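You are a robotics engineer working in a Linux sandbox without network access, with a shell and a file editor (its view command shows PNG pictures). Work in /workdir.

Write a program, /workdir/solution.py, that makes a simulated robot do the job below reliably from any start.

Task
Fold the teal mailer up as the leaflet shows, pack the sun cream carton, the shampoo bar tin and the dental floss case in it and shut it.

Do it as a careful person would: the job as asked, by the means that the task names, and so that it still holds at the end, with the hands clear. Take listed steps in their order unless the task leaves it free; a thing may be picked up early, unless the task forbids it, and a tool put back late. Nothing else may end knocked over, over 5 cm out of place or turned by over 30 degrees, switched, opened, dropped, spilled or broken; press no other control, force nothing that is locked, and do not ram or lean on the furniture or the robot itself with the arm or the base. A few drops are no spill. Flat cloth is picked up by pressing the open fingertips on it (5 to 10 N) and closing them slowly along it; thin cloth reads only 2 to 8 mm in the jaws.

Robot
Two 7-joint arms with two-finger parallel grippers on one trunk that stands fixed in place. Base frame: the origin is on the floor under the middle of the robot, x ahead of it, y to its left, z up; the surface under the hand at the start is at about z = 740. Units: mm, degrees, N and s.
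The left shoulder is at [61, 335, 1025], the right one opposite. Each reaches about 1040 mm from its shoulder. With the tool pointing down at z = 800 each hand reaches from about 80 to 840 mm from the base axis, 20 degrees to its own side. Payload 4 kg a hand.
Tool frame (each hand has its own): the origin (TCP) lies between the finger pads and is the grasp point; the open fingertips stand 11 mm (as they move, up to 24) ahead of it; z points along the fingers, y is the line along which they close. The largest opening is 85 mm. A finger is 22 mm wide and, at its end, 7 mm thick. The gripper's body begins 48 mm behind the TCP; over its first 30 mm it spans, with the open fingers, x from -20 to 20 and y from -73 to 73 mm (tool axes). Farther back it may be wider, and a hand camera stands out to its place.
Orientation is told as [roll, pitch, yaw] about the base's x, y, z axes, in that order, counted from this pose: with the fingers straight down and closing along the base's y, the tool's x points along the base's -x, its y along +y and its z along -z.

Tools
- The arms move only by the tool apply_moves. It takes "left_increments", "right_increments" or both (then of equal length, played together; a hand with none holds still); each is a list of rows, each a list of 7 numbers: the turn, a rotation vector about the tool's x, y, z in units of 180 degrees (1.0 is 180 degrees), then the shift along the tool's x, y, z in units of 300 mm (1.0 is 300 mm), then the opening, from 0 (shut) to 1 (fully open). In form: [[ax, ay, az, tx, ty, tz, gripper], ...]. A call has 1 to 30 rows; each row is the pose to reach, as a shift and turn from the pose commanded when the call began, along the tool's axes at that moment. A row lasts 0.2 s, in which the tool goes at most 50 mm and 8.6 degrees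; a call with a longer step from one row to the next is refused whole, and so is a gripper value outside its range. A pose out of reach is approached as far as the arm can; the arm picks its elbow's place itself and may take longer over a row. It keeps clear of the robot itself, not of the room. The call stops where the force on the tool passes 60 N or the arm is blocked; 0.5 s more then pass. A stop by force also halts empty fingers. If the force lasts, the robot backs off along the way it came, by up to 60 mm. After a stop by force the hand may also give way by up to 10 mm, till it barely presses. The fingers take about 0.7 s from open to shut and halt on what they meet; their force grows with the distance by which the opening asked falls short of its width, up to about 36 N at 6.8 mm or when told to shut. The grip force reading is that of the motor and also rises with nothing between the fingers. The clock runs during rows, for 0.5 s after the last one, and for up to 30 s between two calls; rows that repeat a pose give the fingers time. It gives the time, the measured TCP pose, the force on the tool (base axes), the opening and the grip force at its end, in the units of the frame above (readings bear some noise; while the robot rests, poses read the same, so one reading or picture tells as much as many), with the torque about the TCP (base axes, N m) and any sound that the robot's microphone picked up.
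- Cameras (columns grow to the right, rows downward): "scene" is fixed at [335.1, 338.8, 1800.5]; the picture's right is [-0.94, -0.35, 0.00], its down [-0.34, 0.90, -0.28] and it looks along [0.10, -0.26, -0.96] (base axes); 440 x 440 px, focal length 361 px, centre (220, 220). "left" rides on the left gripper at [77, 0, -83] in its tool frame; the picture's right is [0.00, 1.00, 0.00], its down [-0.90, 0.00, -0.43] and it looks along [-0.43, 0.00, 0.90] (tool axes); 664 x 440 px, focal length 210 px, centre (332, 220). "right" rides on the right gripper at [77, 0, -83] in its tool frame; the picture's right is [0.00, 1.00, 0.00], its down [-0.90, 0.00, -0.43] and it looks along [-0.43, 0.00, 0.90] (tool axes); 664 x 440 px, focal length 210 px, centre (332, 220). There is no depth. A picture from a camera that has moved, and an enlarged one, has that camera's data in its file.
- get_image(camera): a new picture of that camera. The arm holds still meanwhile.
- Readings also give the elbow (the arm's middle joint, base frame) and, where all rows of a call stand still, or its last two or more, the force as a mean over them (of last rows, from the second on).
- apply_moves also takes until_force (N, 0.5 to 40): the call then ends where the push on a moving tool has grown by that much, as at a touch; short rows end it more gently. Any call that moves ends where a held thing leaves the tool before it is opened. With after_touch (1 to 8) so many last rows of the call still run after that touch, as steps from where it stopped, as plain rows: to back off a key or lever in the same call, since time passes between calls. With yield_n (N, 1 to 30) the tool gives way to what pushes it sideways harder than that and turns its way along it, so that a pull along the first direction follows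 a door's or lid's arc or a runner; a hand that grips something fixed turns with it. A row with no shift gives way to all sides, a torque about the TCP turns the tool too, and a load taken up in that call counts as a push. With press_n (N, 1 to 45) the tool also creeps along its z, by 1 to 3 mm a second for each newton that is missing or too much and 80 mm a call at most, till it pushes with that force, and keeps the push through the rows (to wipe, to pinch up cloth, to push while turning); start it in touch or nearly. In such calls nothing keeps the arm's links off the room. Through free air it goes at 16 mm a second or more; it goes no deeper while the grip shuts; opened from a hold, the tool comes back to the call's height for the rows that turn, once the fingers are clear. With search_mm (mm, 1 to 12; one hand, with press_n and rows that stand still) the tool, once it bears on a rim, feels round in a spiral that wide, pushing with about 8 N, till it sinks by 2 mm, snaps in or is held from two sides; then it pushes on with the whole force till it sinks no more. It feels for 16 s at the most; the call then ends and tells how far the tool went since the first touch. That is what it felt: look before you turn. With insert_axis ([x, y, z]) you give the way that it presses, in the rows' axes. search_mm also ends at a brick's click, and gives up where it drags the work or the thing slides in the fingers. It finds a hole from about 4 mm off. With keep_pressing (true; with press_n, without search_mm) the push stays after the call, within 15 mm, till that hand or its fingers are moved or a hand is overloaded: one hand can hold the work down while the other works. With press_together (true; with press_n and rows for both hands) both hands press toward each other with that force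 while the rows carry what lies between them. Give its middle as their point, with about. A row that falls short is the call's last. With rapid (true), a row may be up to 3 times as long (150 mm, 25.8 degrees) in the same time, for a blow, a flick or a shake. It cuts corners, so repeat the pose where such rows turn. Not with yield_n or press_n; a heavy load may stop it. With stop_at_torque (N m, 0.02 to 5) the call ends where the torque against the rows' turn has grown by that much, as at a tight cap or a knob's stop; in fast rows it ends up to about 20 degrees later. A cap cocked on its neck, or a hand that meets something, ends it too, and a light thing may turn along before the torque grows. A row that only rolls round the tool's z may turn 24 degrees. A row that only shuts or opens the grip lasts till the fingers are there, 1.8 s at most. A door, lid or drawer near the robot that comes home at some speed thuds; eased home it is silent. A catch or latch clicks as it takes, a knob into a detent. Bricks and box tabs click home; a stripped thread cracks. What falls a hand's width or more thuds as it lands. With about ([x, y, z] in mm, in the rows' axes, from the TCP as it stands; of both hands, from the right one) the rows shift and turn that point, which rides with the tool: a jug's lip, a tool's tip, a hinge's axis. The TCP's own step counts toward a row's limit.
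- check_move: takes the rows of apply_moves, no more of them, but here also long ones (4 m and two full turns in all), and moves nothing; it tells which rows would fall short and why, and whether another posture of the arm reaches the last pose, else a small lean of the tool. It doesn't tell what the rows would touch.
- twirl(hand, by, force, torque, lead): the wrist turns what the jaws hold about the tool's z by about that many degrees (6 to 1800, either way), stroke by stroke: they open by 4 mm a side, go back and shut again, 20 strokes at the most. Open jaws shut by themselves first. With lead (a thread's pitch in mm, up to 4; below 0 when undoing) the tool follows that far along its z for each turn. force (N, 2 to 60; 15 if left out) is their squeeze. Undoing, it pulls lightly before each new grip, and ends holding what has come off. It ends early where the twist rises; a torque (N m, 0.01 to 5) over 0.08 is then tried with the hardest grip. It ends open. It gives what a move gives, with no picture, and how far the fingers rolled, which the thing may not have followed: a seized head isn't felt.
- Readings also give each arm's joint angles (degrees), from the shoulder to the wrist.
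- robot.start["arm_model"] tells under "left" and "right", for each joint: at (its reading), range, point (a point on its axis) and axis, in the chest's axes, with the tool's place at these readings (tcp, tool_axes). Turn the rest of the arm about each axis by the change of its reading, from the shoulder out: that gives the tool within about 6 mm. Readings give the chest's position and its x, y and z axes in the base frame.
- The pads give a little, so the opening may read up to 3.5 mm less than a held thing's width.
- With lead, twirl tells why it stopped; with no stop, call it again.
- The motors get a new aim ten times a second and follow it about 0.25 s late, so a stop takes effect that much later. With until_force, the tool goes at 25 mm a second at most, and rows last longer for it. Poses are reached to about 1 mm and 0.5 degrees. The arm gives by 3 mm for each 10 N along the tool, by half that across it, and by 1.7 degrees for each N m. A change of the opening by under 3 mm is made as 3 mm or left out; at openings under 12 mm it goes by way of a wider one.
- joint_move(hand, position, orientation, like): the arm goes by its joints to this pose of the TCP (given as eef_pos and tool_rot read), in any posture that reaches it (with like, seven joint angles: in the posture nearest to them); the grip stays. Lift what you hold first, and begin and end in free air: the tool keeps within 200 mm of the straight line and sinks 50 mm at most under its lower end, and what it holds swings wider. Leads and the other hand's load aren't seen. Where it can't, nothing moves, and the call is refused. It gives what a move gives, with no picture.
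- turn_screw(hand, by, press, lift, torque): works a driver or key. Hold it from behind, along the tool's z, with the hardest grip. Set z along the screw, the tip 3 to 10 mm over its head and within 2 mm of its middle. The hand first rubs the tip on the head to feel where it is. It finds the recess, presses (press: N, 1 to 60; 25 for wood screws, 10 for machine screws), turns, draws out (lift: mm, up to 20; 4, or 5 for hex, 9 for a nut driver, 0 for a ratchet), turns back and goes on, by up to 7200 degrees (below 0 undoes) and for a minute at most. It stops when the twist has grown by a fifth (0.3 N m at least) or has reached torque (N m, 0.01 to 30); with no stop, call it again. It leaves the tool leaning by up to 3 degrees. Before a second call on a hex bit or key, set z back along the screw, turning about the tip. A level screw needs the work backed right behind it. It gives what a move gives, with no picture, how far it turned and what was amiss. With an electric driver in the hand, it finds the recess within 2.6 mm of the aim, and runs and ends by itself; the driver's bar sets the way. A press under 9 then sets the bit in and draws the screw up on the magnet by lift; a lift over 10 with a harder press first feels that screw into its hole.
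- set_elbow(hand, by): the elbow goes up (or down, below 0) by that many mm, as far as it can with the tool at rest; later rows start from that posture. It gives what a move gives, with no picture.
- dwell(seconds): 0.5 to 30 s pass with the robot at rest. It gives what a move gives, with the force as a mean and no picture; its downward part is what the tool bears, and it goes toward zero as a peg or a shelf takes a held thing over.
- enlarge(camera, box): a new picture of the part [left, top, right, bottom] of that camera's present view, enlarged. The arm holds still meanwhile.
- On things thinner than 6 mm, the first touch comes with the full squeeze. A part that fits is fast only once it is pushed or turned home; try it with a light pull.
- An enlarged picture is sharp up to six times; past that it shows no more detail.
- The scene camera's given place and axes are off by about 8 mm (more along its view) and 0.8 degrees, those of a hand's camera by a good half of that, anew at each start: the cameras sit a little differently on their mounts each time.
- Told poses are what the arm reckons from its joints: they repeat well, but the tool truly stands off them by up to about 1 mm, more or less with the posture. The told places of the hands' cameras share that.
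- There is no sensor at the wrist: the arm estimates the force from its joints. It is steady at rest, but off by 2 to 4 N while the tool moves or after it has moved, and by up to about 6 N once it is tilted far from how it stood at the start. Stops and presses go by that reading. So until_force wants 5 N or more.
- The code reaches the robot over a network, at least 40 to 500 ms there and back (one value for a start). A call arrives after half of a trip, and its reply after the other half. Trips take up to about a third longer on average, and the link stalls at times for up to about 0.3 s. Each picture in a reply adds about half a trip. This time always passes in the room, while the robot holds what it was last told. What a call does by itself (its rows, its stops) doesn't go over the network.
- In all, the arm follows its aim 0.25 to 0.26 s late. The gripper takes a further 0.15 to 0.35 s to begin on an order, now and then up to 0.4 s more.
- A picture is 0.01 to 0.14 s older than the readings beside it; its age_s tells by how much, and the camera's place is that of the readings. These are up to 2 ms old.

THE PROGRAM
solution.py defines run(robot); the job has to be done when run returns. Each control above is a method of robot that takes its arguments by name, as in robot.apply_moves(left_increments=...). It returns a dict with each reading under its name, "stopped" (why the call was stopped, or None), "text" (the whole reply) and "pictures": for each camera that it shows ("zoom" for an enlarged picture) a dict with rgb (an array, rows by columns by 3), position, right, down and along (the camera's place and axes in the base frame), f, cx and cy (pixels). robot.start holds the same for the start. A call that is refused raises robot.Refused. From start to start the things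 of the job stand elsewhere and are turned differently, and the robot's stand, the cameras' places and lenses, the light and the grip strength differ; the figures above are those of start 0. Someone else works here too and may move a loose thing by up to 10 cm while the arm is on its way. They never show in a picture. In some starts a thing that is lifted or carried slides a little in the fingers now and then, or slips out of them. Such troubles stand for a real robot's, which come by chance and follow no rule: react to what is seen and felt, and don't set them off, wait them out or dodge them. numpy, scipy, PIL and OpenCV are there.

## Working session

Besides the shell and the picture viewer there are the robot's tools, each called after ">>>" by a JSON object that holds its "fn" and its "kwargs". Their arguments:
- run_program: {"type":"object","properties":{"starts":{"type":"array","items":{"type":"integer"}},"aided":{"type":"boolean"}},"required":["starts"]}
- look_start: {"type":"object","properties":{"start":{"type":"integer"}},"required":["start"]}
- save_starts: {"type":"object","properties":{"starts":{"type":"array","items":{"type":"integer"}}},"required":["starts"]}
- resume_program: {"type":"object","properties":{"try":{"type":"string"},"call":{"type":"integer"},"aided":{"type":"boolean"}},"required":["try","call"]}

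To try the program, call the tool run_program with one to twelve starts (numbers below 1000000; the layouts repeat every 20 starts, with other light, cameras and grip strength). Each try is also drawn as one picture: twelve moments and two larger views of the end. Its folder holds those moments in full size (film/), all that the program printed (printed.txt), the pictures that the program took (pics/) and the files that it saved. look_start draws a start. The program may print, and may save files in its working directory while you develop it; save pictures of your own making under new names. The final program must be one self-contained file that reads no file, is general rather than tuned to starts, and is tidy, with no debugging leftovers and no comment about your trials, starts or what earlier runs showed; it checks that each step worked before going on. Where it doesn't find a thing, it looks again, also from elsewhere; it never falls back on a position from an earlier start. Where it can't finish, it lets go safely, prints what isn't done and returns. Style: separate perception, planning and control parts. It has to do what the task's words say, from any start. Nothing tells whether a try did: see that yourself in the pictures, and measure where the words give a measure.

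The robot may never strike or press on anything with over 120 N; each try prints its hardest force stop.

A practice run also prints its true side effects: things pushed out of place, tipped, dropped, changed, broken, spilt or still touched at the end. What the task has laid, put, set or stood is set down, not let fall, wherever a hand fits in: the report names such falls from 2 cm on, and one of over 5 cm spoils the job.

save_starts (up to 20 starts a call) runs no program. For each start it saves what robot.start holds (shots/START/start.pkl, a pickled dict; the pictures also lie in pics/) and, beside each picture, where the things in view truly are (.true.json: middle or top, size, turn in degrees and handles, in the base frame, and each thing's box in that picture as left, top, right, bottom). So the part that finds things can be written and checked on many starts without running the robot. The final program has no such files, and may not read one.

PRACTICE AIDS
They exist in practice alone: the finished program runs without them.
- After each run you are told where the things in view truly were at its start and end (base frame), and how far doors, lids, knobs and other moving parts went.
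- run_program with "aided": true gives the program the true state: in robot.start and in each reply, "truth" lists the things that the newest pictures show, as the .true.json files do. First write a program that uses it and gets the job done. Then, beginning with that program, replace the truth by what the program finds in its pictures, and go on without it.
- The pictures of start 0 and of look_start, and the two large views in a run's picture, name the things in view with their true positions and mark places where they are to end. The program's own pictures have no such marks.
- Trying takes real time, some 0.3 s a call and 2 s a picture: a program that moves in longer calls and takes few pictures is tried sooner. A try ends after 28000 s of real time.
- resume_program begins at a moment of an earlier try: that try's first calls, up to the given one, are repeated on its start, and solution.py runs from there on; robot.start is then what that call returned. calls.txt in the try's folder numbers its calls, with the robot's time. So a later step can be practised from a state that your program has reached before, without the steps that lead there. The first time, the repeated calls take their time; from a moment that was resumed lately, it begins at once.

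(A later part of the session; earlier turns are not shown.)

```bash
cd /workdir/dev; ls; cat xlib.py; cat model.py
```

```text
e1.py
e10.py
e11.py
e12.py
e2.py
e3.py
e4.py
e5.py
e6.py
e7.py
e8.py
e9.py
edge.py
gortho.py
kin.py
lg.sh
mk.sh
mock.py
model.py
mont.py
ortho.py
q.txt
st.py
t1.py
xlib.py
import numpy as np, pickle, time
from PIL import Image
from scipy.spatial.transform import Rotation as Rot, Slerp
R0=np.diag([-1.,1.,-1.])
def rpy2R(a): return Rot.from_euler('xyz',a,degrees=True).as_matrix()@R0
def R2rpy(R): return Rot.from_matrix(R@R0).as_euler('xyz',degrees=True)
def rot(axis,deg):
    a=np.array(axis,float); return Rot.from_rotvec(a/np.linalg.norm(a)*np.radians(deg)).as_matrix()
def frame(z,y):
    z=np.array(z,float); z/=np.linalg.norm(z); y=np.array(y,float); y-=z*(y@z); y/=np.linalg.norm(y)
    return np.column_stack([np.cross(y,z),y,z])
def sv(r,n,c='zoom'):
    Image.fromarray(r['pictures'][c]['rgb']).save(n+'.png')
    pickle.dump({'pic':dict(r['pictures'][c]),'truth':r.get('truth')},open(n+'.pkl','wb'))

SH={'teal mailer back wall':'B','teal mailer front wall':'F','teal mailer lid':'Lid','teal mailer tuck flap':'T'}
for s_,c_ in (('left','l'),('right','r')):
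    for n_,a_ in (('back ear','BE'),('front ear','FE'),('outer wall','O'),('wall top','W'),('inner wall','I'),('lid wing','G')):
        SH['teal mailer %s %s'%(s_,n_)]=c_+a_
np.set_printoptions(precision=1,suppress=True,linewidth=200)
def P(*a):
    with open('log.txt','a') as f: print(*a,file=f)
class X:
    def __init__(s,robot):
        s.robot=robot; s.r=robot.start; s.th={}; s.cmd={}; s.g={}; s.n=0
        s.K={h:Kin(ARM[h]) for h in ARM}
        for h in ('left','right'):
            s.sync(h); w=s.r[h+'_width']; s.g[h]=0. if w<6 else min(1.,w/85.)
        s.upd(s.r)
    def upd(s,r):
        if 'left_eef_pos' in r: s.r=r
        s.cur={}
        for t in r.get('truth') or []: s.th[t['name']]=t; s.cur[t['name']]=t
        return r
    def meas(s,h): return np.array(s.r[h+'_eef_pos']),rpy2R(s.r[h+'_tool_rot'])
    def sync(s,h): s.cmd[h]=s.meas(h)
    def setframe(s):
        t=s.th['teal mailer']; c=np.array(t['centre']); c[2]=740
        a=np.radians(t['yaw']+90)
        s.o=c; s.M=rot([0,0,1],np.degrees(a))
    def W(s,p): return s.o+s.M@np.array(p,float)
    def L(s,p): return s.M.T@(np.array(p,float)-s.o)
    def pose(s,tip,z,y,d=24.):
        R=s.M@frame(z,y); return (s.W(tip)-d*R[:,2],R)
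    def tip(s,h,d=24.):
        p,R=s.meas(h); return s.L(p+d*R[:,2])
    def force(s,h): return s.M.T@np.array(s.r.get(h+'_mean force',s.r[h+'_wrist_force']))
    def ang(s):
        m=s.cur.get('teal mailer')
        return ' '.join('%s=%.0f'%(SH[n],t['now']) for n,t in sorted(s.cur.items(),key=lambda a:SH.get(a[0],'')) if n in SH and abs(t['now'])>.4)+(' | box %s yaw %.0f tilt %s'%(s.L(m['centre']),m['yaw'],m['tilt']) if m else '')
    def log(s,tag='',hs=('left','right')):
        P('%s t=%.0f'%(tag,s.r['t']),*['%s tip%s F%s w%.0f'%(h[0].upper(),s.tip(h),s.force(h),s.r[h+'_width']) for h in hs],'|',s.ang(),(s.r['stopped'] or '')[:0 if 'as much as' in (s.r['stopped'] or '') else 200],s.r.get('sound','') or '')
        with open('q.txt','a') as f: print(tag,*[s.q(h).round() for h in ('left','right')],file=f)
    def look(s,name=None,cam='scene',box=None):
        r=s.robot.enlarge(camera=cam,box=box) if box else s.robot.get_image(camera=cam)
        st=s.r; s.upd(r); s.r=st
        if name: sv(r,name,'zoom' if box else cam)
        return r
    def zoom(s,name,ctr=(20,0,50),half=230):
        p=s.robot.start['pictures'].get('scene') or s.scene
        d=s.W(ctr)-np.array(p['position']); z=d@np.array(p['along'])
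        x=d@np.array(p['right'])/z*p['f']+p['cx']; y=d@np.array(p['down'])/z*p['f']+p['cy']; k=half/z*p['f']
        return s.look(name,'scene',[int(max(0,x-k)),int(max(0,y-k)),int(min(440,x+k)),int(min(440,y+k))])
    def jm(s,h,pose,like=None):
        kw={} if like is None else {'like':list(like)}
        s.upd(s.robot.joint_move(hand=h,position=[float(v) for v in pose[0]],orientation=[float(v) for v in R2rpy(pose[1])],**kw)); s.sync(h)
    def move(s,left=None,right=None,step=30.,astep=8.,hold=0,**kw):
        """each: list of (p,R) or (p,R,g); equal length if both."""
        W={h:(w if isinstance(w,list) else [w]) for h,w in (('left',left),('right',right)) if w is not None}
        n=max(len(w) for w in W.values()); rows={h:[] for h in W}
        cur={h:s.cmd[h]+(s.g[h],) for h in W}
        for i in range(n):
            tg={h:(lambda a,h=h:a if len(a)==3 else a+(cur[h][2],))(tuple(W[h][min(i,len(W[h])-1)])) for h in W}
            m=1
            for h in W:
                m=max(m,int(np.ceil(np.linalg.norm(tg[h][0]-cur[h][0])/step)),int(np.ceil(np.degrees(Rot.from_matrix(cur[h][1].T@tg[h][1]).magnitude())/astep)))
            for h in W:
                rv=Rot.from_matrix(cur[h][1].T@tg[h][1]).as_rotvec()
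                for k in range(1,m+1):
                    f=k/m; rows[h].append((cur[h][0]*(1-f)+tg[h][0]*f,cur[h][1]@Rot.from_rotvec(rv*f).as_matrix(),cur[h][2]*(1-f)+tg[h][2]*f))
            cur=tg
        for h in W: rows[h]+=[rows[h][-1]]*hold
        N=len(next(iter(rows.values()))); checkrows(s,rows)
        for a in range(0,N,30):
            args={}
            for h in W:
                p0,R0_=s.cmd[h]
                args[h+'_increments']=[[float(v) for v in list(Rot.from_matrix(R0_.T@R).as_rotvec()/np.pi)+list(R0_.T@(p-p0)/300)+[np.clip(g,0,1)]] for p,R,g in rows[h][a:a+30]]
            r=s.upd(s.robot.apply_moves(**args,**kw))
            for h in W:
                p,R,g=rows[h][a:a+30][-1]; s.cmd[h]=(p,R); s.g[h]=g
                if r['stopped'] or 'press_n' in kw or 'yield_n' in kw: s.sync(h)
            for h in W:
                e=np.linalg.norm(s.meas(h)[0]-s.cmd[h][0])
                if e>5+.7*np.linalg.norm(s.force(h)): P('SHORT',h,round(e),s.q(h)); s.sync(h)
            if r['stopped']: break
        return r
    def q(s,h): return np.array(s.r[h+'_joint angles'])
    def home(s,h,pose):
        q,ok=s.K[h].ik(pose,[0,30,0,90,0,60,45],centre=2.); s.jm(h,pose,q)
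    def go(s,h,pose,then=None):
        best=None; rs=np.random.RandomState(0); K=s.K[h]
        for i in range(12):
            q,ok=K.ik(pose,np.clip(s.q(h)+(rs.randn(7)*[30,20,40,10,60,20,90] if i else 0),K.rng[:,0],K.rng[:,1]),centre=3.)
            if not ok: continue
            sl=K.slack(q); q2=q
            for p in then or []:
                q2,ok=K.ik(p,q2); sl=min(sl,K.slack(q2)) if ok else -50
            sc=min(sl,25)-.03*np.abs(q-s.q(h)).sum()-.1*max(0,1200-K.fk(q)[2][3][2])
            if best is None or sc>best[0]: best=(sc,q)
        s.jm(h,pose,best[1])
    def press(s,h,n,axis=(0,0,-1),rows=6):
        R=s.cmd[h][1]; g=s.g[h]
        s.upd(s.robot.apply_moves(**{h+'_increments':[[0,0,0,0,0,0,g]]*rows},press_n=n,keep_pressing=True,insert_axis=[float(v) for v in R.T@s.M@np.array(axis,float)])); s.sync(h)
    def mv(s,h,w,**kw): return s.move(**{h:w},**kw)
    def grip(s,h,g,n=4): return s.mv(h,s.cmd[h]+(g,),hold=n)
    def shift(s,h,d,**kw): return s.mv(h,(s.cmd[h][0]+s.M@np.array(d,float),s.cmd[h][1]),**kw)
DOWN=[0,0,-1]
def lean(du,dv,deg):
    d=np.array([du,dv,0.]); d/=np.linalg.norm(d); a=np.radians(deg)
    return -d*np.sin(a)+np.array([0,0,-np.cos(a)])
class Kin:
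    def __init__(s,m,chest=(0,0,1024.9)):
        s.at=np.array(m['at']); s.rng=np.array(m['range']); s.pt=np.array(m['point'])+chest
        ax=np.array(m['axis']); s.ax=ax/np.linalg.norm(ax,axis=1)[:,None]
        s.tcp=np.array(m['tcp'])+chest; U,_,V=np.linalg.svd(np.array(m['tool_axes']).T); s.R=U@V
        s.K=[np.array([[0,-a[2],a[1]],[a[2],0,-a[0]],[-a[1],a[0],0]]) for a in s.ax]; s.K2=[k@k for k in s.K]
    def fk(s,q):
        R=np.eye(3); t=np.zeros(3); P=np.zeros((7,3)); A=np.zeros((7,3))
        d=np.radians(np.asarray(q)-s.at); sn=np.sin(d); cs=np.cos(d)
        for i in range(7):
            P[i]=R@s.pt[i]+t; A[i]=R@s.ax[i]
            R=R@(np.eye(3)+sn[i]*s.K[i]+(1-cs[i])*s.K2[i]); t=P[i]-R@s.pt[i]
        return R@s.tcp+t,R@s.R,P,A
    def ik(s,pose,q,it=60,margin=4,centre=0.):
        q=np.array(q,float); lo=s.rng[:,0]+margin; hi=s.rng[:,1]-margin
        for k in range(it):
            p,R,P,A=s.fk(q)
            e=np.r_[(pose[0]-p)/300,Rot.from_matrix(pose[1]@R.T).as_rotvec()]
            if np.abs(e).max()<5e-4 and (centre==0 or k>it//2): return q,True
            J=np.vstack([np.cross(A,p-P).T/300,A.T]); w=np.ones(7)
            for _ in range(2):
                Jw=J*w; Ji=Jw.T@np.linalg.inv(Jw@Jw.T+1e-4*np.eye(6)); dq=np.degrees(Ji@e)*w
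                if centre and k<=it//2:
                    z=(2*q-lo-hi)/(hi-lo); dq+=(np.eye(7)-Ji@Jw)@(-centre*z**7)*w
                bad=((q+dq<lo)&(dq<0))|((q+dq>hi)&(dq>0))
                if not bad.any(): break
                w[bad]=0
            q=np.clip(q+dq*min(1,20/max(1e-9,np.abs(dq).max())),lo,hi)
        return q,False
    def slack(s,q): return np.minimum(q-s.rng[:,0],s.rng[:,1]-q).min()

ARM={'left': {'at': [7.16, 20.66, -30.66, 83.41, 10.56, 78.81, 141.76], 'range': [[-175.0, 175.0], [-126.0, 126.0], [-175.0, 175.0], [2.0, 145.0], [-175.0, 175.0], [-117.0, 117.0], [-175.0, 175.0]], 'point': [[60.0, 330.0, -128.4], [60.7, 335.3, 0.0], [135.1, 332.4, 196.9], [205.0, 318.1, 394.9], [361.9, 186.4, 355.6], [443.4, 122.0, 335.0], [443.3, 121.8, 167.5]], 'axis': [[0.0, 0.0, -1.0], [0.1247, 0.9922, 0.0], [0.35, -0.044, 0.9357], [0.5807, 0.794, -0.1799], [0.7703, -0.6074, -0.194], [0.6191, 0.7853, -0.0002], [-0.0001, -0.0001, -1.0]], 'slides': [False, False, False, False, False, False, False], 'tcp': [443.3, 121.8, 25.5], 'tool_axes': [[-1.0, 0.0003, 0.0001], [0.0003, 1.0, -0.0001], [-0.0001, -0.0001, -1.0]]}, 'right': {'at': [-25.67, 27.05, -53.87, 90.44, 22.54, 74.02, 148.46], 'range': [[-175.0, 175.0], [-126.0, 126.0], [-175.0, 175.0], [2.0, 145.0], [-175.0, 175.0], [-117.0, 117.0], [-175.0, 175.0]], 'point': [[60.0, -330.0, -128.4], [57.7, -334.8, 0.0], [141.1, -382.0, 187.4], [224.9, -418.1, 377.1], [393.2, -308.1, 322.1], [480.0, -254.7, 293.0], [480.1, -254.8, 125.5]], 'axis': [[0.0, 0.0, 1.0], [0.4331, 0.9013, 0.0], [-0.4098, 0.197, -0.8906], [-0.393, 0.843, 0.3673], [-0.82, -0.502, 0.275], [-0.5225, 0.8526, -0.0013], [-0.0009, 0.001, 1.0]], 'slides': [False, False, False, False, False, False, False], 'tcp': [480.2, -254.9, -16.5], 'tool_axes': [[-1.0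, 0.0008, -0.0009], [0.0008, 1.0, -0.001], [0.0009, -0.001, -1.0]]}}

def tipz(w): return 24-56.9+np.sqrt(57.15**2-(w/2-5.2)**2)

# ---- blank model: name -> (parent, hinge point, hinge axis, outline (u,v))
def _panels():
    D={'base':(None,None,None,[(-66.5,-108.5),(66.5,-108.5),(66.5,108.5),(-66.5,108.5)]),
       'F':('base',(-66.5,0),(0,1),[(-66.5,-107),(-66.5,107),(-139.5,107),(-139.5,-107)]),
       'B':('base',(66.5,0),(0,-1),[(66.5,-107),(138.7,-107),(138.7,107),(66.5,107)]),
       'Lid':('B',(138.7,0),(0,-1),[(138.7,-98.5),(268.6,-98.5),(268.6,98.5),(138.7,98.5)]),
       'T':('Lid',(268.6,0),(0,-1),[(268.6,-93.5),(318,-93.5),(331,-87),(337,-74),(337,74),(331,87),(318,93.5),(268.6,93.5)])}
    for c,s in (('l',1),('r',-1)):
        m=lambda L:[(u,s*v) for u,v in L]
        ear=[(71,105),(135.5,105),(133.5,145),(121,170),(75,170),(71,166)]
        D[c+'BE']=('B',(0,105*s),(s,0),m(ear)); D[c+'FE']=('F',(0,105*s),(s,0),m([(-u,v) for u,v in ear]))
        D[c+'O']=('base',(0,108.5*s),(s,0),m([(-69.5,108.5),(69.5,108.5),(69.5,181.4),(-69.5,181.4)]))
        D[c+'W']=(c+'O',(0,181.4*s),(s,0),m([(-65,181.4),(65,181.4),(65,188.6),(-65,188.6)]))
        D[c+'I']=(c+'W',(0,188.6*s),(s,0),m([(-65,188.6),(65,188.6),(61.5,262),(-61.5,262)]))
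        D[c+'G']=('Lid',(0,97.3*s),(s,0),m([(140,97.3),(264,97.3),(239,164),(197,164),(177,152),(158,135),(145,116)]))
    return D
PAN=_panels()
def blank(ang):
    T={}
    for n,(par,hp,ax,_) in PAN.items():
        if par is None: T[n]=(np.eye(3),np.zeros(3)); continue
        R=rot([ax[0],ax[1],0],ang.get(n,0)); h=np.array([hp[0],hp[1],1.5]); Rp,tp=T[par]
        T[n]=(Rp@R,Rp@(h-R@h)+tp)
    return T
def on(ang,n,u,v,w=1.5):
    R,t=blank(ang)[n]; return R@np.array([u,v,w])+t
def pdist(pts,poly):
    """distance of 3d points (panel coordinates) to the panel's mid-plane polygon"""
    a=np.array(poly,float); b=np.roll(a,-1,0); e=b-a; p=pts[:,None,:2]-a
    t=np.clip((p*e).sum(2)/(e*e).sum(1),0,1); d=np.linalg.norm(p-t[...,None]*e,axis=2).min(1)
    cr=e[:,0]*p[...,1]-e[:,1]*p[...,0]; d[(cr>=0).all(1)|(cr<=0).all(1)]=0
    return np.hypot(d,pts[:,2]-1.5)
def gspheres(w):
    """(x,y,z,r,part): part 0 pad, 1 linkage, 2 body, 3 camera"""
    h=w/2; tz=tipz(w); S=[]; f=w/85
    for s in (1,-1):
        for x in (-7.5,0,7.5):
            for z in np.arange(tz-3.5,tz-38,-6): S.append((x,s*(h+3.5),z,3.5,0))
        for x in (-5,5):
            for z in (tz-13,tz-22,tz-31): S.append((x,s*(h+7),z,6,1))
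        a=np.array([h+8,tz-38]); b=np.array([h+24,tz-49]); c=np.array([np.interp(f,[0,.5,1],[56,61,69]),np.interp(f,[0,.5,1],[-65,-74,-92])])
        for x in (-12,12):
            for p in [a,(a+b)/2,b]+[b+(c-b)*k for k in (.25,.5,.75,1)]+[c+(np.array([32,-100])-c)*k for k in (.35,.7)]: S.append((x,s*p[0],p[1],7,1))
            for k in (.25,.5,.75): p=a+(np.array([13,-62])-a)*k; S.append((x,s*p[0],p[1],7,1))
    for y in (-18,0,18):
        for z in (-68,-88): S.append((0,y,z,20,2))
    for z in (-112,-132): S.append((0,0,z,37.5,2))
    for z in range(-160,-311,-30): S.append((0,0,z,47,2))
    for z in (-96,-111): S.append((-45,0,z,12,2))
    for x in (50,70,84): S.append((x,0,-100,16,3))
    for y in (-28,0,28): S.append((58,y,-155,23,3))
    return np.array(S)
def hand_pts(pose,w):
    S=gspheres(w); return pose[0]+S[:,:3]@pose[1].T,S[:,3],S[:,4]
def arm_pts(K,q):
    p,R,Pj,A=K.fk(q); L=[Pj[0],Pj[1],Pj[3],Pj[5]]
    o=np.array([a+(b-a)*k for a,b in zip(L,L[1:]) for k in np.linspace(0,1,9)])
    return o,np.full(len(o),50.)
def clear_blank(pts,r,ang,skip=()):
    out={}
    for n,(R,t) in blank(ang).items():
        if n not in skip: out[n]=pdist((pts-t)@R,PAN[n][3])-r-1.5
    return out

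def aim(z,cam):
    z=np.array(z,float); z/=np.linalg.norm(z); c=np.array(cam,float); c=c-z*(c@z); c/=np.linalg.norm(c)
    return np.column_stack([c,np.cross(z,c),z])
def side(s,el):
    """tool axis coming in from side s (+1 left) at this elevation"""
    e=np.radians(el); return np.array([0,-s*np.cos(e),-np.sin(e)])
def G(x,p,R,d=0.,g=None):
    """pose from box-frame point (d ahead of the TCP) and box-frame rotation"""
    Rw=x.M@R; o=(x.W(p)-d*Rw[:,2],Rw)
    return o if g is None else o+(g,)
def hh(x,a,b):
    pa,ra,_=hand_pts(a[:2],a[2]*85); pb,rb,_=hand_pts(b[:2],b[2]*85)
    return (np.linalg.norm(pa[:,None]-pb,axis=2)-ra[:,None]-rb).min()
def ht(a):
    p,r,k=hand_pts(a[:2],a[2]*85); m=(k>0)&(p[:,0]+r>255)
    return (p[m,2]-r[m]).min()-740 if m.any() else 99
def checkrows(x,rows):
    n=len(next(iter(rows.values()))); get=lambda h,i:rows[h][i] if h in rows else x.cmd[h]+(x.g[h],)
    c=min((hh(x,get('left',i),get('right',i)),i) for i in range(n))
    if c[0]<6: P('  !hands %.0f row %d/%d'%(c[0],c[1],n))
    for h in rows:
        c=min((ht(r),i) for i,r in enumerate(rows[h]))
        if c[0]<2: P('  !table %s %.0f row %d/%d'%(h,c[0],c[1],n))
HAND={1:'left',-1:'right'}
```

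```bash
cd /workdir/dev; cat st.py; cat e12.py; cat mk.sh lg.sh mont.py
```

```text
EDGE={3:222,6:207,0:222,8:285,4:315,19:210,1:250,16:265}
def pull(x,edge):
    xg=max(336,edge+139.5-28)
    a0=np.degrees(np.arctan2(x.M[1,0],x.M[0,0])); o=x.o.copy(); M=x.M
    g=np.array([xg,o[1]+55*np.sin(np.radians(a0)),740])
    d={s:x.W([0,s*215,0])[0]-xg for s in (1,-1)}
    e={s:1 if (d[1]+d[-1])/2+.74*(d[s]-d[-s])/2>0 else -1 for s in d}
    R={s:aim(lean(0,s,14),[0,-s,0]) for s in (1,-1)}
    for s in R: x.home(HAND[s],(np.array([450,s*300+80,1000.]),R[s]))
    for w,st in ((80,45),(12,30),(2.6,4)): x.move(**{HAND[s]:G(x,[e[s]*85,s*212,w],R[s],24,0) for s in R},step=st)
    x.log('down %s'%e); W={s:[] for s in R}
    for f in np.linspace(0,1,7):
        x.o=o+(g-o)*f; x.M=rot([0,0,1],a0*(1-f))
        for s in R: W[s].append(G(x,[e[s]*71,s*212,2.6],R[s],24))
    x.move(**{HAND[s]:W[s] for s in R},step=12,astep=3,hold=2); x.log('pulled')
    x.move(**{HAND[s]:[G(x,[e[s]*80,s*212,6],R[s],24),G(x,[e[s]*80,s*215,120],R[s],24)] for s in R}); x.log('up')
def front(x,top=148,v=-40):
    RL=aim(lean(1,.8,45),[0,0,1])
    zl=lean(-1,0,12)
    def lp(u,w,zl=zl):
        R=aim(zl,[-1,0,0]); return G(x,np.array([u,v,w])+11*R[:,0],R,24)
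    def arc(a,r=52):
        a=np.radians(a); return lp(-66.5-r*np.cos(a)-1.5*np.sin(a),1.5+r*np.sin(a)-1.5*np.cos(a),DOWN)
    x.move(left=G(x,[45,v+10,40],RL,24),right=lp(-148,60),step=45)
    x.mv('left',G(x,[45,v+10,13],RL,24)); x.press('left',32); x.log('press')
    x.mv('right',[lp(-143,8),lp(-138,-20),lp(-130,-20)]+[lp(u,w) for u,w in [(-129,-8),(-127,2),(-122,10),(-115,20),(-105,28),(-92,35)]],hold=1); x.log('arc')
    x.mv('right',[arc(a) for a in list(range(90,top,10))+[top]],hold=2); x.log('push')
    x.upd(x.robot.dwell(seconds=5)); x.log('held')
    x.mv('right',[arc(a) for a in range(top,79,-10)]+[lp(-100,55,DOWN),lp(-100,130,DOWN)],hold=1); x.log('rel')
    x.mv('left',[G(x,[55,v+20,60],RL,24),G(x,[60,230,200],aim(lean(0,1,30),[1,0,0]),24)],step=45); x.log('away')
def holdR(s): return aim(lean(0,s,22),[0,-s,0])
def hold_pose(x,s,g=None,up=0):
    R=holdR(s); return G(x,np.array([-66.5,s*48,58])-R[:,2]*up,R,0,g)
def hold(x,s):
    h=HAND[s]
    x.mv(h,[hold_pose(x,s,.6,70),hold_pose(x,s,.6)],step=40); x.grip(h,0,2); x.log('hold',[h])
def carry(x,s,o,a=0):
    x.o=np.array([o[0],o[1],740.]); x.M=rot([0,0,1],a)
    x.mv(HAND[s],hold_pose(x,s),step=20,hold=1); x.log('carried',[HAND[s]])
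def rolled(s,rho,pitch=0,pv=263):
    """box turned up on side s about the other side's edge, then pitched back about the front hinge"""
    Q=rot([s,0,0],rho); c=np.array([0,-s*pv,0]); t=c-Q@c
    Pq=rot([0,1,0],pitch); f=np.array([-66.5,0,1.5])
    return (Q,t),(Q@Pq,Q@(f-Pq@f)+t)
def back(x,top=145):
    RH=holdR(-1); ph=np.array([-66.5,-48,58]); f=np.array([-66.5,0,1.5])
    def both(rho,B,L,Gw,g,out=0,fr=0):
        (Q,t),(Q2,t2)=rolled(1,rho,.44*rho)
        Fq=rot([0,1,0],fr)
        R,tt=blank({'B':B,'Lid':L,'lG':Gw})['lG']
        return G(x,Q@(Fq@(ph-f)+f)+t,Q@Fq@RH),G(x,Q2@(R@[213,148+out,1.5]+tt)+t2,Q2@R@aim([0,-1,0],[1,0,0]),0,g)
    def play(L,**kw): x.move(right=[a for a,b in L],left=[b for a,b in L],**kw)
    a,b=both(18,0,0,0,.7,70)
    x.mv('left',(b[0]+[0,0,60],b[1],.7),step=45)
    x.mv('right',a,step=10,hold=1); x.log('rolled'); x.zoom('a',(50,50,0),330)
    x.mv('left',[b,both(18,0,0,0,.7)[1]]); x.grip('left',0,2); x.log('wing')
    play([both(18*(1-k),40*k,8*min(1,3*k),10*k,0) for k in np.linspace(0,1,7)[1:]],hold=1); x.log('40')
    play([both(0,B,8*(90-B)/50,10*(90-B)/50,0) for B in range(50,91,10)],hold=1); x.log('90')
    play([both(0,B,(90-B)*.9,0,0,fr=-10*(B-90)/40) for B in range(100,131,10)],hold=1); x.log('130')
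    play([both(0,B,(90-B)*.9,0,0,fr=-10) for B in (138,top)],hold=2); x.log('top'); x.zoom('b',(50,50,0),330)
    x.upd(x.robot.dwell(seconds=5)); x.log('held')
    play([both(0,B,-25+(B-85)/(top-85)*((90-top)*.9+25),0,0) for B in np.linspace(top,85,7)],hold=1); x.log('back')
    x.grip('left',.7,2); x.mv('left',both(0,85,-25,0,.7,80)[1]); x.log('let go'); x.zoom('c',(50,50,0),330)
def ear(x,s,e,phi=160,w=40):
    h=HAND[s]; R=aim(side(s,15),[0,0,1])
    def at(a,b,g):
        return G(x,[e*(66.5-(a-g/2)),s*b,w],R,tipz(g),g/85)
    x.mv(h,[at(-48,215,85),at(-48,148,85)],step=45)
    arc=[at(-15,148,85),at(15,146,85),at(34,131,85),at(44,107,85),at(40,84,85),at(33,67,70)]
    g=45*np.tan(np.radians(180-phi))+3
    x.mv(h,arc,step=15); x.log('ear swept',[h])
    x.mv(h,[at(24,60,36),at(g-1.5,60,g)],step=5,hold=3); x.log('ear squeezed',[h])
    x.mv(h,[at(48,62,49.5),at(48,112,51),at(48,190,85)],step=15); x.log('ear done',[h])
def finger(x,s,b,w,el,g,u=0,cmd=None):
    """inner fingertip at (b,w)"""
    R=aim(side(s,el),[1,0,0]); e=np.radians(el)
    return G(x,[u,s*(b+g/2*np.sin(e)),w-g/2*np.cos(e)],R,tipz(g),g/85 if cmd is None else cmd)
def roll_pose(x,s,rho,pv):
    (Q,t),_=rolled(s,rho,0,pv); return G(x,Q@np.array([-66.5,-s*48,58])+t,Q@holdR(-s))
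def sidewall(x,s,pv=263,rho=14):
    h,o=HAND[s],HAND[-s]; f=lambda *a,**k:finger(x,s,*a,**k)
    x.mv(h,[f(270,110,20,0),f(295,55,20,0)],step=45)
    x.mv(o,roll_pose(x,s,rho,pv),step=10); x.mv(h,[f(270,45,20,0),f(215,45,20,0)]); x.log('under'); x.zoom('a',(0,60*s,50),300)
    x.mv(o,roll_pose(x,s,0,pv),step=10); x.log('down')
    def up(p):
        a=np.radians(p); return f(108.5+123*np.cos(a)+6*np.sin(a),1.5+123*np.sin(a)-6*np.cos(a),max(20,p-40),0)
    x.mv(h,[up(p) for p in (35,50,65)],step=15); x.log('65',[h])
    x.mv(h,[up(p) for p in (78,90)],step=15); x.log('90',[h]); x.zoom('b',(0,60*s,50),250)
    x.mv(h,[f(88,120,55,20),f(74,112,60,55)],step=10); x.log('a45',[h])
    x.mv(h,[f(62,95,66,64),f(57,79,70,61)],step=10); x.log('a90',[h]); x.zoom('c',(0,60*s,50),200)
    x.mv(h,[f(58,64,75,56),f(63,52,80,49)],step=6); x.log('a120',[h])
    x.mv(h,[f(77,36,90,34)],step=6); x.log('a150',[h]); x.zoom('d',(0,60*s,50),200)
    x.mv(h,[f(90,30,90,20)],step=5,hold=2); x.log('a170',[h])
    x.mv(h,[f(100,30,90,10,cmd=0)],step=5,hold=4); x.log('shut',[h]); P(x.r['text'][-300:])
    x.mv(h,[f(85,30,90,40)],hold=3); x.log('open',[h])
    x.mv(h,[f(85,110,90,40),f(200,200,60,40)]); x.log('off',[h]); x.zoom('e',(0,60*s,50),200)
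def run(robot):
    x=X(robot)
    if hasattr(robot,'mock'):
        x.setframe(); pull(x,222); front(x); hold(x,-1); carry(x,-1,(400,x.o[1]+20),12); back(x)
    else:
        x.scene=x.look()['pictures']['scene']; x.setframe(); x.cmd['right']=hold_pose(x,-1)
    ear(x,1,1); ear(x,1,-1); sidewall(x,1)
#!/bin/bash
cd /workdir/dev; cat xlib.py model.py "$@" > ../solution.py; python3 -c "import ast;ast.parse(open('/workdir/solution.py').read())"; date +%T
#!/bin/bash
cd /workdir/runs; d=$(ls -d [0-9]* | sort -n | tail -1); echo $d; cat $d/log.txt | cut -c1-${1:-230}; date +%T
import sys,glob,os
from PIL import Image
d=sorted(glob.glob('/workdir/runs/[0-9]*'),key=lambda s:int(os.path.basename(s).split('_')[0]))[-1]
a=sys.argv[1:]
if a[0].startswith('@'): d=glob.glob('/workdir/runs/'+a.pop(0)[1:]+'*')[0]
cols=int(a.pop(0)); sc=float(a.pop(0))
fs=[f for p in a for f in sorted(glob.glob(f'{d}/{p}.png'),key=os.path.getmtime)]
ims=[Image.open(f).convert('RGB') for f in fs]
ims=[i.resize((int(i.width*sc),int(i.height*sc)),Image.LANCZOS).point(lambda v:int(255*(v/255)**.7)) for i in ims]
w=max(i.width for i in ims); h=max(i.height for i in ims)
W=Image.new('RGB',(w*cols,h*((len(ims)+cols-1)//cols)))
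from PIL import ImageDraw
for k,i in enumerate(ims):
    ImageDraw.Draw(i).text((3,3),os.path.basename(fs[k])[:-4],fill=(255,255,0)); W.paste(i,((k%cols)*w,(k//cols)*h))
W.save('/tmp/m.png')
```

>>> {"fn": "resume_program", "kwargs": {"try": "024_start3", "call": 35, "aided": true}}

```text
start 3: the program crashed; ended at 133 s after 20 calls; force stops 0; side effects: post box front is still touched; picture: runs/025_start3/film.png
truly, at the start (base frame, mm): teal mailer middle [399.0, 183.0, 741.0], turned -119.0 degrees; sun cream carton middle [351.0, -182.0, 756.0], turned -88.0 degrees; teal mailer inside top [402.0, 181.0, 743.0], turned -119.0 degrees; shampoo bar tin middle [431.0, -170.0, 755.0], turned -99.0 degrees; dental floss case middle [516.0, -191.0, 754.0], turned -85.0 degrees; toiletry board middle [436.0, -183.0, 745.0], turned -91.0 degrees; teal mailer left back ear middle [553.0, 252.0, 741.0], turned to 0.0 degrees (shut 90.0, open 0.0); teal mailer left outer wall middle [469.0, 310.0, 741.0], turned to 0.0 degrees (shut 90.0, open 0.0); teal mailer back wall middle [489.0, 133.0, 741.0], turned to -0.0 degrees (shut 90.0, open 0.0); teal mailer left wall top middle [489.0, 344.0, 741.0], turned to 0.0 degrees (shut 90.0, open 0.0); teal mailer left lid wing middle [639.0, 192.0, 741.0], turned to 0.0 degrees (shut 90.0, open 0.0); teal mailer left inner wall middle [508.0, 379.0, 741.0], turned to 0.0 degrees (shut 90.0, open 0.0); teal mailer lid middle [578.0, 84.0, 741.0], turned to 0.0 degrees (shut 90.0, open 0.0); teal mailer left front ear middle [375.0, 350.0, 741.0], turned to -0.0 degrees (shut 90.0, open 0.0); teal mailer right lid wing middle [518.0, -26.0, 741.0], turned to 0.0 degrees (shut 90.0, open 0.0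); teal mailer front wall middle [309.0, 233.0, 741.0], turned to 0.0 degrees (shut 90.0, open 0.0)
truly, at the end (base frame, mm): teal mailer middle [409.0, 106.0, 741.0], turned -45.0 degrees; sun cream carton middle [345.0, -184.0, 756.0], turned -88.0 degrees; teal mailer inside top [412.0, 109.0, 743.0], turned -45.0 degrees; shampoo bar tin middle [389.0, -180.0, 755.0], turned -125.0 degrees; dental floss case middle [393.0, -228.0, 754.0], turned -90.0 degrees; teal mailer left front ear middle [282.0, 168.0, 771.0], turned to -13.5 degrees (shut 90.0, open 0.0); teal mailer front wall middle [381.0, 77.0, 767.0], turned to 136.1 degrees (shut 90.0, open 0.0); teal mailer left outer wall middle [307.0, 208.0, 746.0], turned to 6.5 degrees (shut 90.0, open 0.0); teal mailer left wall top middle [278.0, 236.0, 750.0], turned to -1.7 degrees (shut 90.0, open 0.0); teal mailer left back ear middle [385.0, 273.0, 744.0], turned to 3.9 degrees (shut 90.0, open 0.0); teal mailer back wall middle [482.0, 179.0, 742.0], turned to 0.7 degrees (shut 90.0, open 0.0); teal mailer left inner wall middle [251.0, 263.0, 746.0], turned to -11.8 degrees (shut 90.0, open 0.0); teal mailer right front ear middle [472.0, -21.0, 771.0], turned to -13.5 degrees (shut 90.0, open 0.0); teal mailer right outer wall middle [512.0, 4.0, 742.0], turned to 0.0 degrees (shut 90.0, open 0.0); teal mailer tuck flap middle [622.0, 321.0, 742.0], turned to 0.7 degrees (shut 90.0, open 0.0); teal mailer left lid wing middle [465.0, 339.0, 744.0], turned to 3.3 degrees (shut 90.0, open 0.0)
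truly, parts that move: teal mailer left back ear turns from 90 (shut) to 0 (open) degrees: 0 at the start, -7.9 to 7.3 on the way, 3.9 at the end; teal mailer left outer wall turns from 90 (shut) to 0 (open) degrees: 0 at the start, -9 to 6.5 on the way, 6.5 at the end; teal mailer back wall turns from 90 (shut) to 0 (open) degrees: -0 at the start, -7.4 to 139.8 on the way, 0.7 at the end; teal mailer left wall top turns from 90 (shut) to 0 (open) degrees: 0 at the start, -26.6 to 0.7 on the way, -1.7 at the end; teal mailer left lid wing turns from 90 (shut) to 0 (open) degrees: 0 at the start, -0.7 to 10.1 on the way, 3.3 at the end; teal mailer left inner wall turns from 90 (shut) to 0 (open) degrees: 0 at the start, -55.4 to 2.7 on the way, -11.8 at the end; teal mailer lid turns from 90 (shut) to 0 (open) degrees: 0 at the start, -42.8 to 25.4 on the way, -1.1 at the end; teal mailer left front ear turns from 90 (shut) to 0 (open) degrees: -0 at the start, -33 to -0 on the way, -13.5 at the end
Traceback (most recent call last):
  File "solution.py", line 344, in run
    x.setframe(); pull(x,222); front(x); hold(x,-1); carry(x,-1,(400,x.o[1]+20),12); back(x)
                                                                                     ~~~~^^^
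  File "solution.py", line 299, in back
    x.mv('right',a,step=10,hold=1); x.log('rolled'); x.zoom('a',(50,50,0),330)
                                                     ~~~~~~^^^^^^^^^^^^^^^^^^^
  File "solution.py", line 60, in zoom
    p=s.robot.start['pictures'].get('scene') or s.scene
                                                ^^^^^^^
AttributeError: 'X' object has no attribute 'scene'
```

```bash
cd /workdir/dev; grep -n "mock" mock.py | head; cat mock.py; sed -i "s/hasattr(robot,'mock')/getattr(robot,'mock',None) is True/" e12.py; ./mk.sh st.py e12.py
```

```text
12:        s.q={h:np.array(st[h+'_joint angles']) for h in s.K}; s.cmd={h:s.K[h].fk(s.q[h])[:2] for h in s.K}; s.g={h:1. for h in s.K}; s.t=0; s.mock=True
import sys,pickle,json,glob,numpy as np
def truth(s):
    d={}
    for f in glob.glob(f'/workdir/shots/{s}/pics/*.true.json'):
        for t in json.load(open(f))['things']: d[t['name']]=t
    return list(d.values())
class Mock:
    class Refused(Exception): pass
    def __init__(s,start,ns):
        s.ns=ns; st=pickle.load(open(f'/workdir/shots/{start}/start.pkl','rb')); s.start=st; st['truth']=truth(start)
        s.K={h:ns['Kin'](st['arm_model'][h]) for h in('left','right')}
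        s.q={h:np.array(st[h+'_joint angles']) for h in s.K}; s.cmd={h:s.K[h].fk(s.q[h])[:2] for h in s.K}; s.g={h:1. for h in s.K}; s.t=0; s.mock=True
        s.note=''
    def reply(s):
        r={'t':s.t,'stopped':None,'text':'','pictures':{}}
        for h in s.K:
            p,R,_,_=s.K[h].fk(s.q[h]); r.update({h+'_eef_pos':p,h+'_tool_rot':s.ns['R2rpy'](R),h+'_wrist_force':[0,0,0],h+'_width':s.g[h]*85,h+'_joint angles':s.q[h],h+'_finger_force':0})
        return r
    def apply_moves(s,left_increments=None,right_increments=None,**kw):
        Rot=s.ns['Rot']; I={h:v for h,v in(('left',left_increments),('right',right_increments)) if v is not None}; c0=dict(s.cmd); worst={}; aa=999
        for i in range(len(next(iter(I.values())))):
            for h,rows in I.items():
                r=np.array(rows[i]); p0,R0=c0[h]; s.cmd[h]=(p0+R0@r[3:6]*300,R0@Rot.from_rotvec(r[:3]*np.pi).as_matrix()); s.g[h]=r[6]
                K=s.K[h]; s.q[h],ok=K.ik(s.cmd[h],s.q[h],it=16,margin=0,centre=1.)
                sl=K.slack(s.q[h]) if ok else -1
                if sl<worst.get(h,(99,))[0]: worst[h]=(sl,i,s.q[h].round())
            s.t+=.2
            B={}
            for h in s.K:
                a,ra=s.ns['arm_pts'](s.K[h],s.q[h]); b,rb,k=s.ns['hand_pts'](s.cmd[h],85*s.g[h]); B[h]=(a,ra,np.vstack([a,b[k>1]]),np.r_[ra,rb[k>1]])
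            for h,o in(('left','right'),('right','left')):
                aa=min(aa,(np.linalg.norm(B[h][0][:,None]-B[o][2],axis=2)-B[h][1][:,None]-B[o][3]).min())
        for h,w in worst.items():
            if w[0]<6: s.ns['P']('  !slack',h,'%.0f row %d'%w[:2],w[2])
        if aa<25: s.ns['P']('  !arms %.0f'%aa)
        s.t+=.5; return s.reply()
    def joint_move(s,hand,position,orientation,like=None):
        s.cmd[hand]=(np.array(position),s.ns['rpy2R'](orientation)); s.q[hand],ok=s.K[hand].ik(s.cmd[hand],like if like is not None else s.q[hand]); return s.reply()
    def dwell(s,seconds): return s.reply()
if __name__=='__main__':
    ns={}; exec(open('/workdir/solution.py').read(),ns)
    verbose='-v' in sys.argv; pend=[]
    def P(*a):
        t=' '.join(map(str,a))
        if verbose: print(t[:170])
        elif t.startswith(('  !','SHORT')): pend.append(t.strip())
        elif pend: print('  ',t.split(' t=')[0],':',' | '.join(pend)[:260]); pend.clear()
    ns['P']=P; X=ns['X']; X.look=lambda s,*a,**k:None; X.zoom=lambda s,*a,**k:None
    sf=X.setframe; X.setframe=lambda s:None if hasattr(s,'o') else sf(s)
    for a in sys.argv[1:]:
        if a[0]!='-': print('start',a); ns['run'](Mock(int(a),ns)); P('end')
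05:51:36
```

>>> {"fn": "resume_program", "kwargs": {"try": "024_start3", "call": 35, "aided": true}}

```text
start 3: the program ran to its end; ended at 130 s after 28 calls; force stops 0; side effects: post box front is still touched; post box left inner is still touched; picture: runs/026_start3/film.png
truly, at the start (base frame, mm): teal mailer middle [399.0, 183.0, 741.0], turned -119.0 degrees; sun cream carton middle [351.0, -182.0, 756.0], turned -88.0 degrees; teal mailer inside top [402.0, 181.0, 743.0], turned -119.0 degrees; shampoo bar tin middle [431.0, -170.0, 755.0], turned -99.0 degrees; dental floss case middle [516.0, -191.0, 754.0], turned -85.0 degrees; toiletry board middle [436.0, -183.0, 745.0], turned -91.0 degrees; teal mailer left back ear middle [553.0, 252.0, 741.0], turned to 0.0 degrees (shut 90.0, open 0.0); teal mailer left outer wall middle [469.0, 310.0, 741.0], turned to 0.0 degrees (shut 90.0, open 0.0); teal mailer back wall middle [489.0, 133.0, 741.0], turned to -0.0 degrees (shut 90.0, open 0.0); teal mailer left wall top middle [489.0, 344.0, 741.0], turned to 0.0 degrees (shut 90.0, open 0.0); teal mailer left lid wing middle [639.0, 192.0, 741.0], turned to 0.0 degrees (shut 90.0, open 0.0); teal mailer left inner wall middle [508.0, 379.0, 741.0], turned to 0.0 degrees (shut 90.0, open 0.0); teal mailer lid middle [578.0, 84.0, 741.0], turned to 0.0 degrees (shut 90.0, open 0.0); teal mailer left front ear middle [375.0, 350.0, 741.0], turned to -0.0 degrees (shut 90.0, open 0.0); teal mailer right lid wing middle [518.0, -26.0, 741.0], turned to 0.0 degrees (shut 90.0, open 0.0); teal mailer front wall middle [309.0, 233.0, 741.0], turned to 0.0 degrees (shut 90.0, open 0.0)
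truly, at the end (base frame, mm): teal mailer middle [399.0, 193.0, 742.0], turned -77.0 degrees; sun cream carton middle [351.0, -182.0, 756.0], turned -88.0 degrees; teal mailer inside top [403.0, 194.0, 743.0], turned -77.0 degrees; shampoo bar tin middle [431.0, -170.0, 755.0], turned -99.0 degrees; dental floss case middle [516.0, -191.0, 754.0], turned -85.0 degrees; teal mailer left inner wall middle [382.0, 269.0, 830.0], turned to 59.8 degrees (shut 90.0, open 0.0); teal mailer front wall middle [334.0, 178.0, 778.0], turned to 88.7 degrees (shut 90.0, open 0.0); teal mailer left outer wall middle [375.0, 302.0, 778.0], turned to 85.4 degrees (shut 90.0, open 0.0); teal mailer left front ear middle [340.0, 288.0, 777.0], turned to 89.2 degrees (shut 90.0, open 0.0); teal mailer left back ear middle [428.0, 308.0, 786.0], turned to 87.5 degrees (shut 90.0, open 0.0); teal mailer right front ear middle [363.0, 47.0, 777.0], turned to -0.7 degrees (shut 90.0, open 0.0); teal mailer right outer wall middle [431.0, 52.0, 742.0], turned to 0.5 degrees (shut 90.0, open 0.0); teal mailer back wall middle [478.0, 211.0, 775.0], turned to 66.3 degrees (shut 90.0, open 0.0); teal mailer left lid wing middle [511.0, 346.0, 855.0], turned to 0.3 degrees (shut 90.0, open 0.0); teal mailer right wall top middle [440.0, 13.0, 742.0], turned to 1.1 degrees (shut 90.0, open 0.0); teal mailer lid middle [538.0, 224.0, 854.0], turned to -21.6 degrees (shut 90.0, open 0.0)
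truly, parts that move: teal mailer left back ear turns from 90 (shut) to 0 (open) degrees: 0 at the start, -0.7 to 159 on the way, 87.5 at the end; teal mailer left outer wall turns from 90 (shut) to 0 (open) degrees: 0 at the start, 0 to 90.3 on the way, 85.4 at the end; teal mailer back wall turns from 90 (shut) to 0 (open) degrees: -0 at the start, -0 to 87.8 on the way, 66.3 at the end; teal mailer left wall top turns from 90 (shut) to 0 (open) degrees: 0 at the start, 0 to 31.6 on the way, 19.9 at the end; teal mailer left lid wing turns from 90 (shut) to 0 (open) degrees: 0 at the start, 0 to 0.3 on the way, 0.3 at the end; teal mailer left inner wall turns from 90 (shut) to 0 (open) degrees: 0 at the start, 0 to 94.4 on the way, 59.8 at the end; teal mailer lid turns from 90 (shut) to 0 (open) degrees: 0 at the start, -21.7 to 0 on the way, -21.6 at the end; teal mailer left front ear turns from 90 (shut) to 0 (open) degrees: -0 at the start, -0.9 to 159.8 on the way, 89.2 at the end
```

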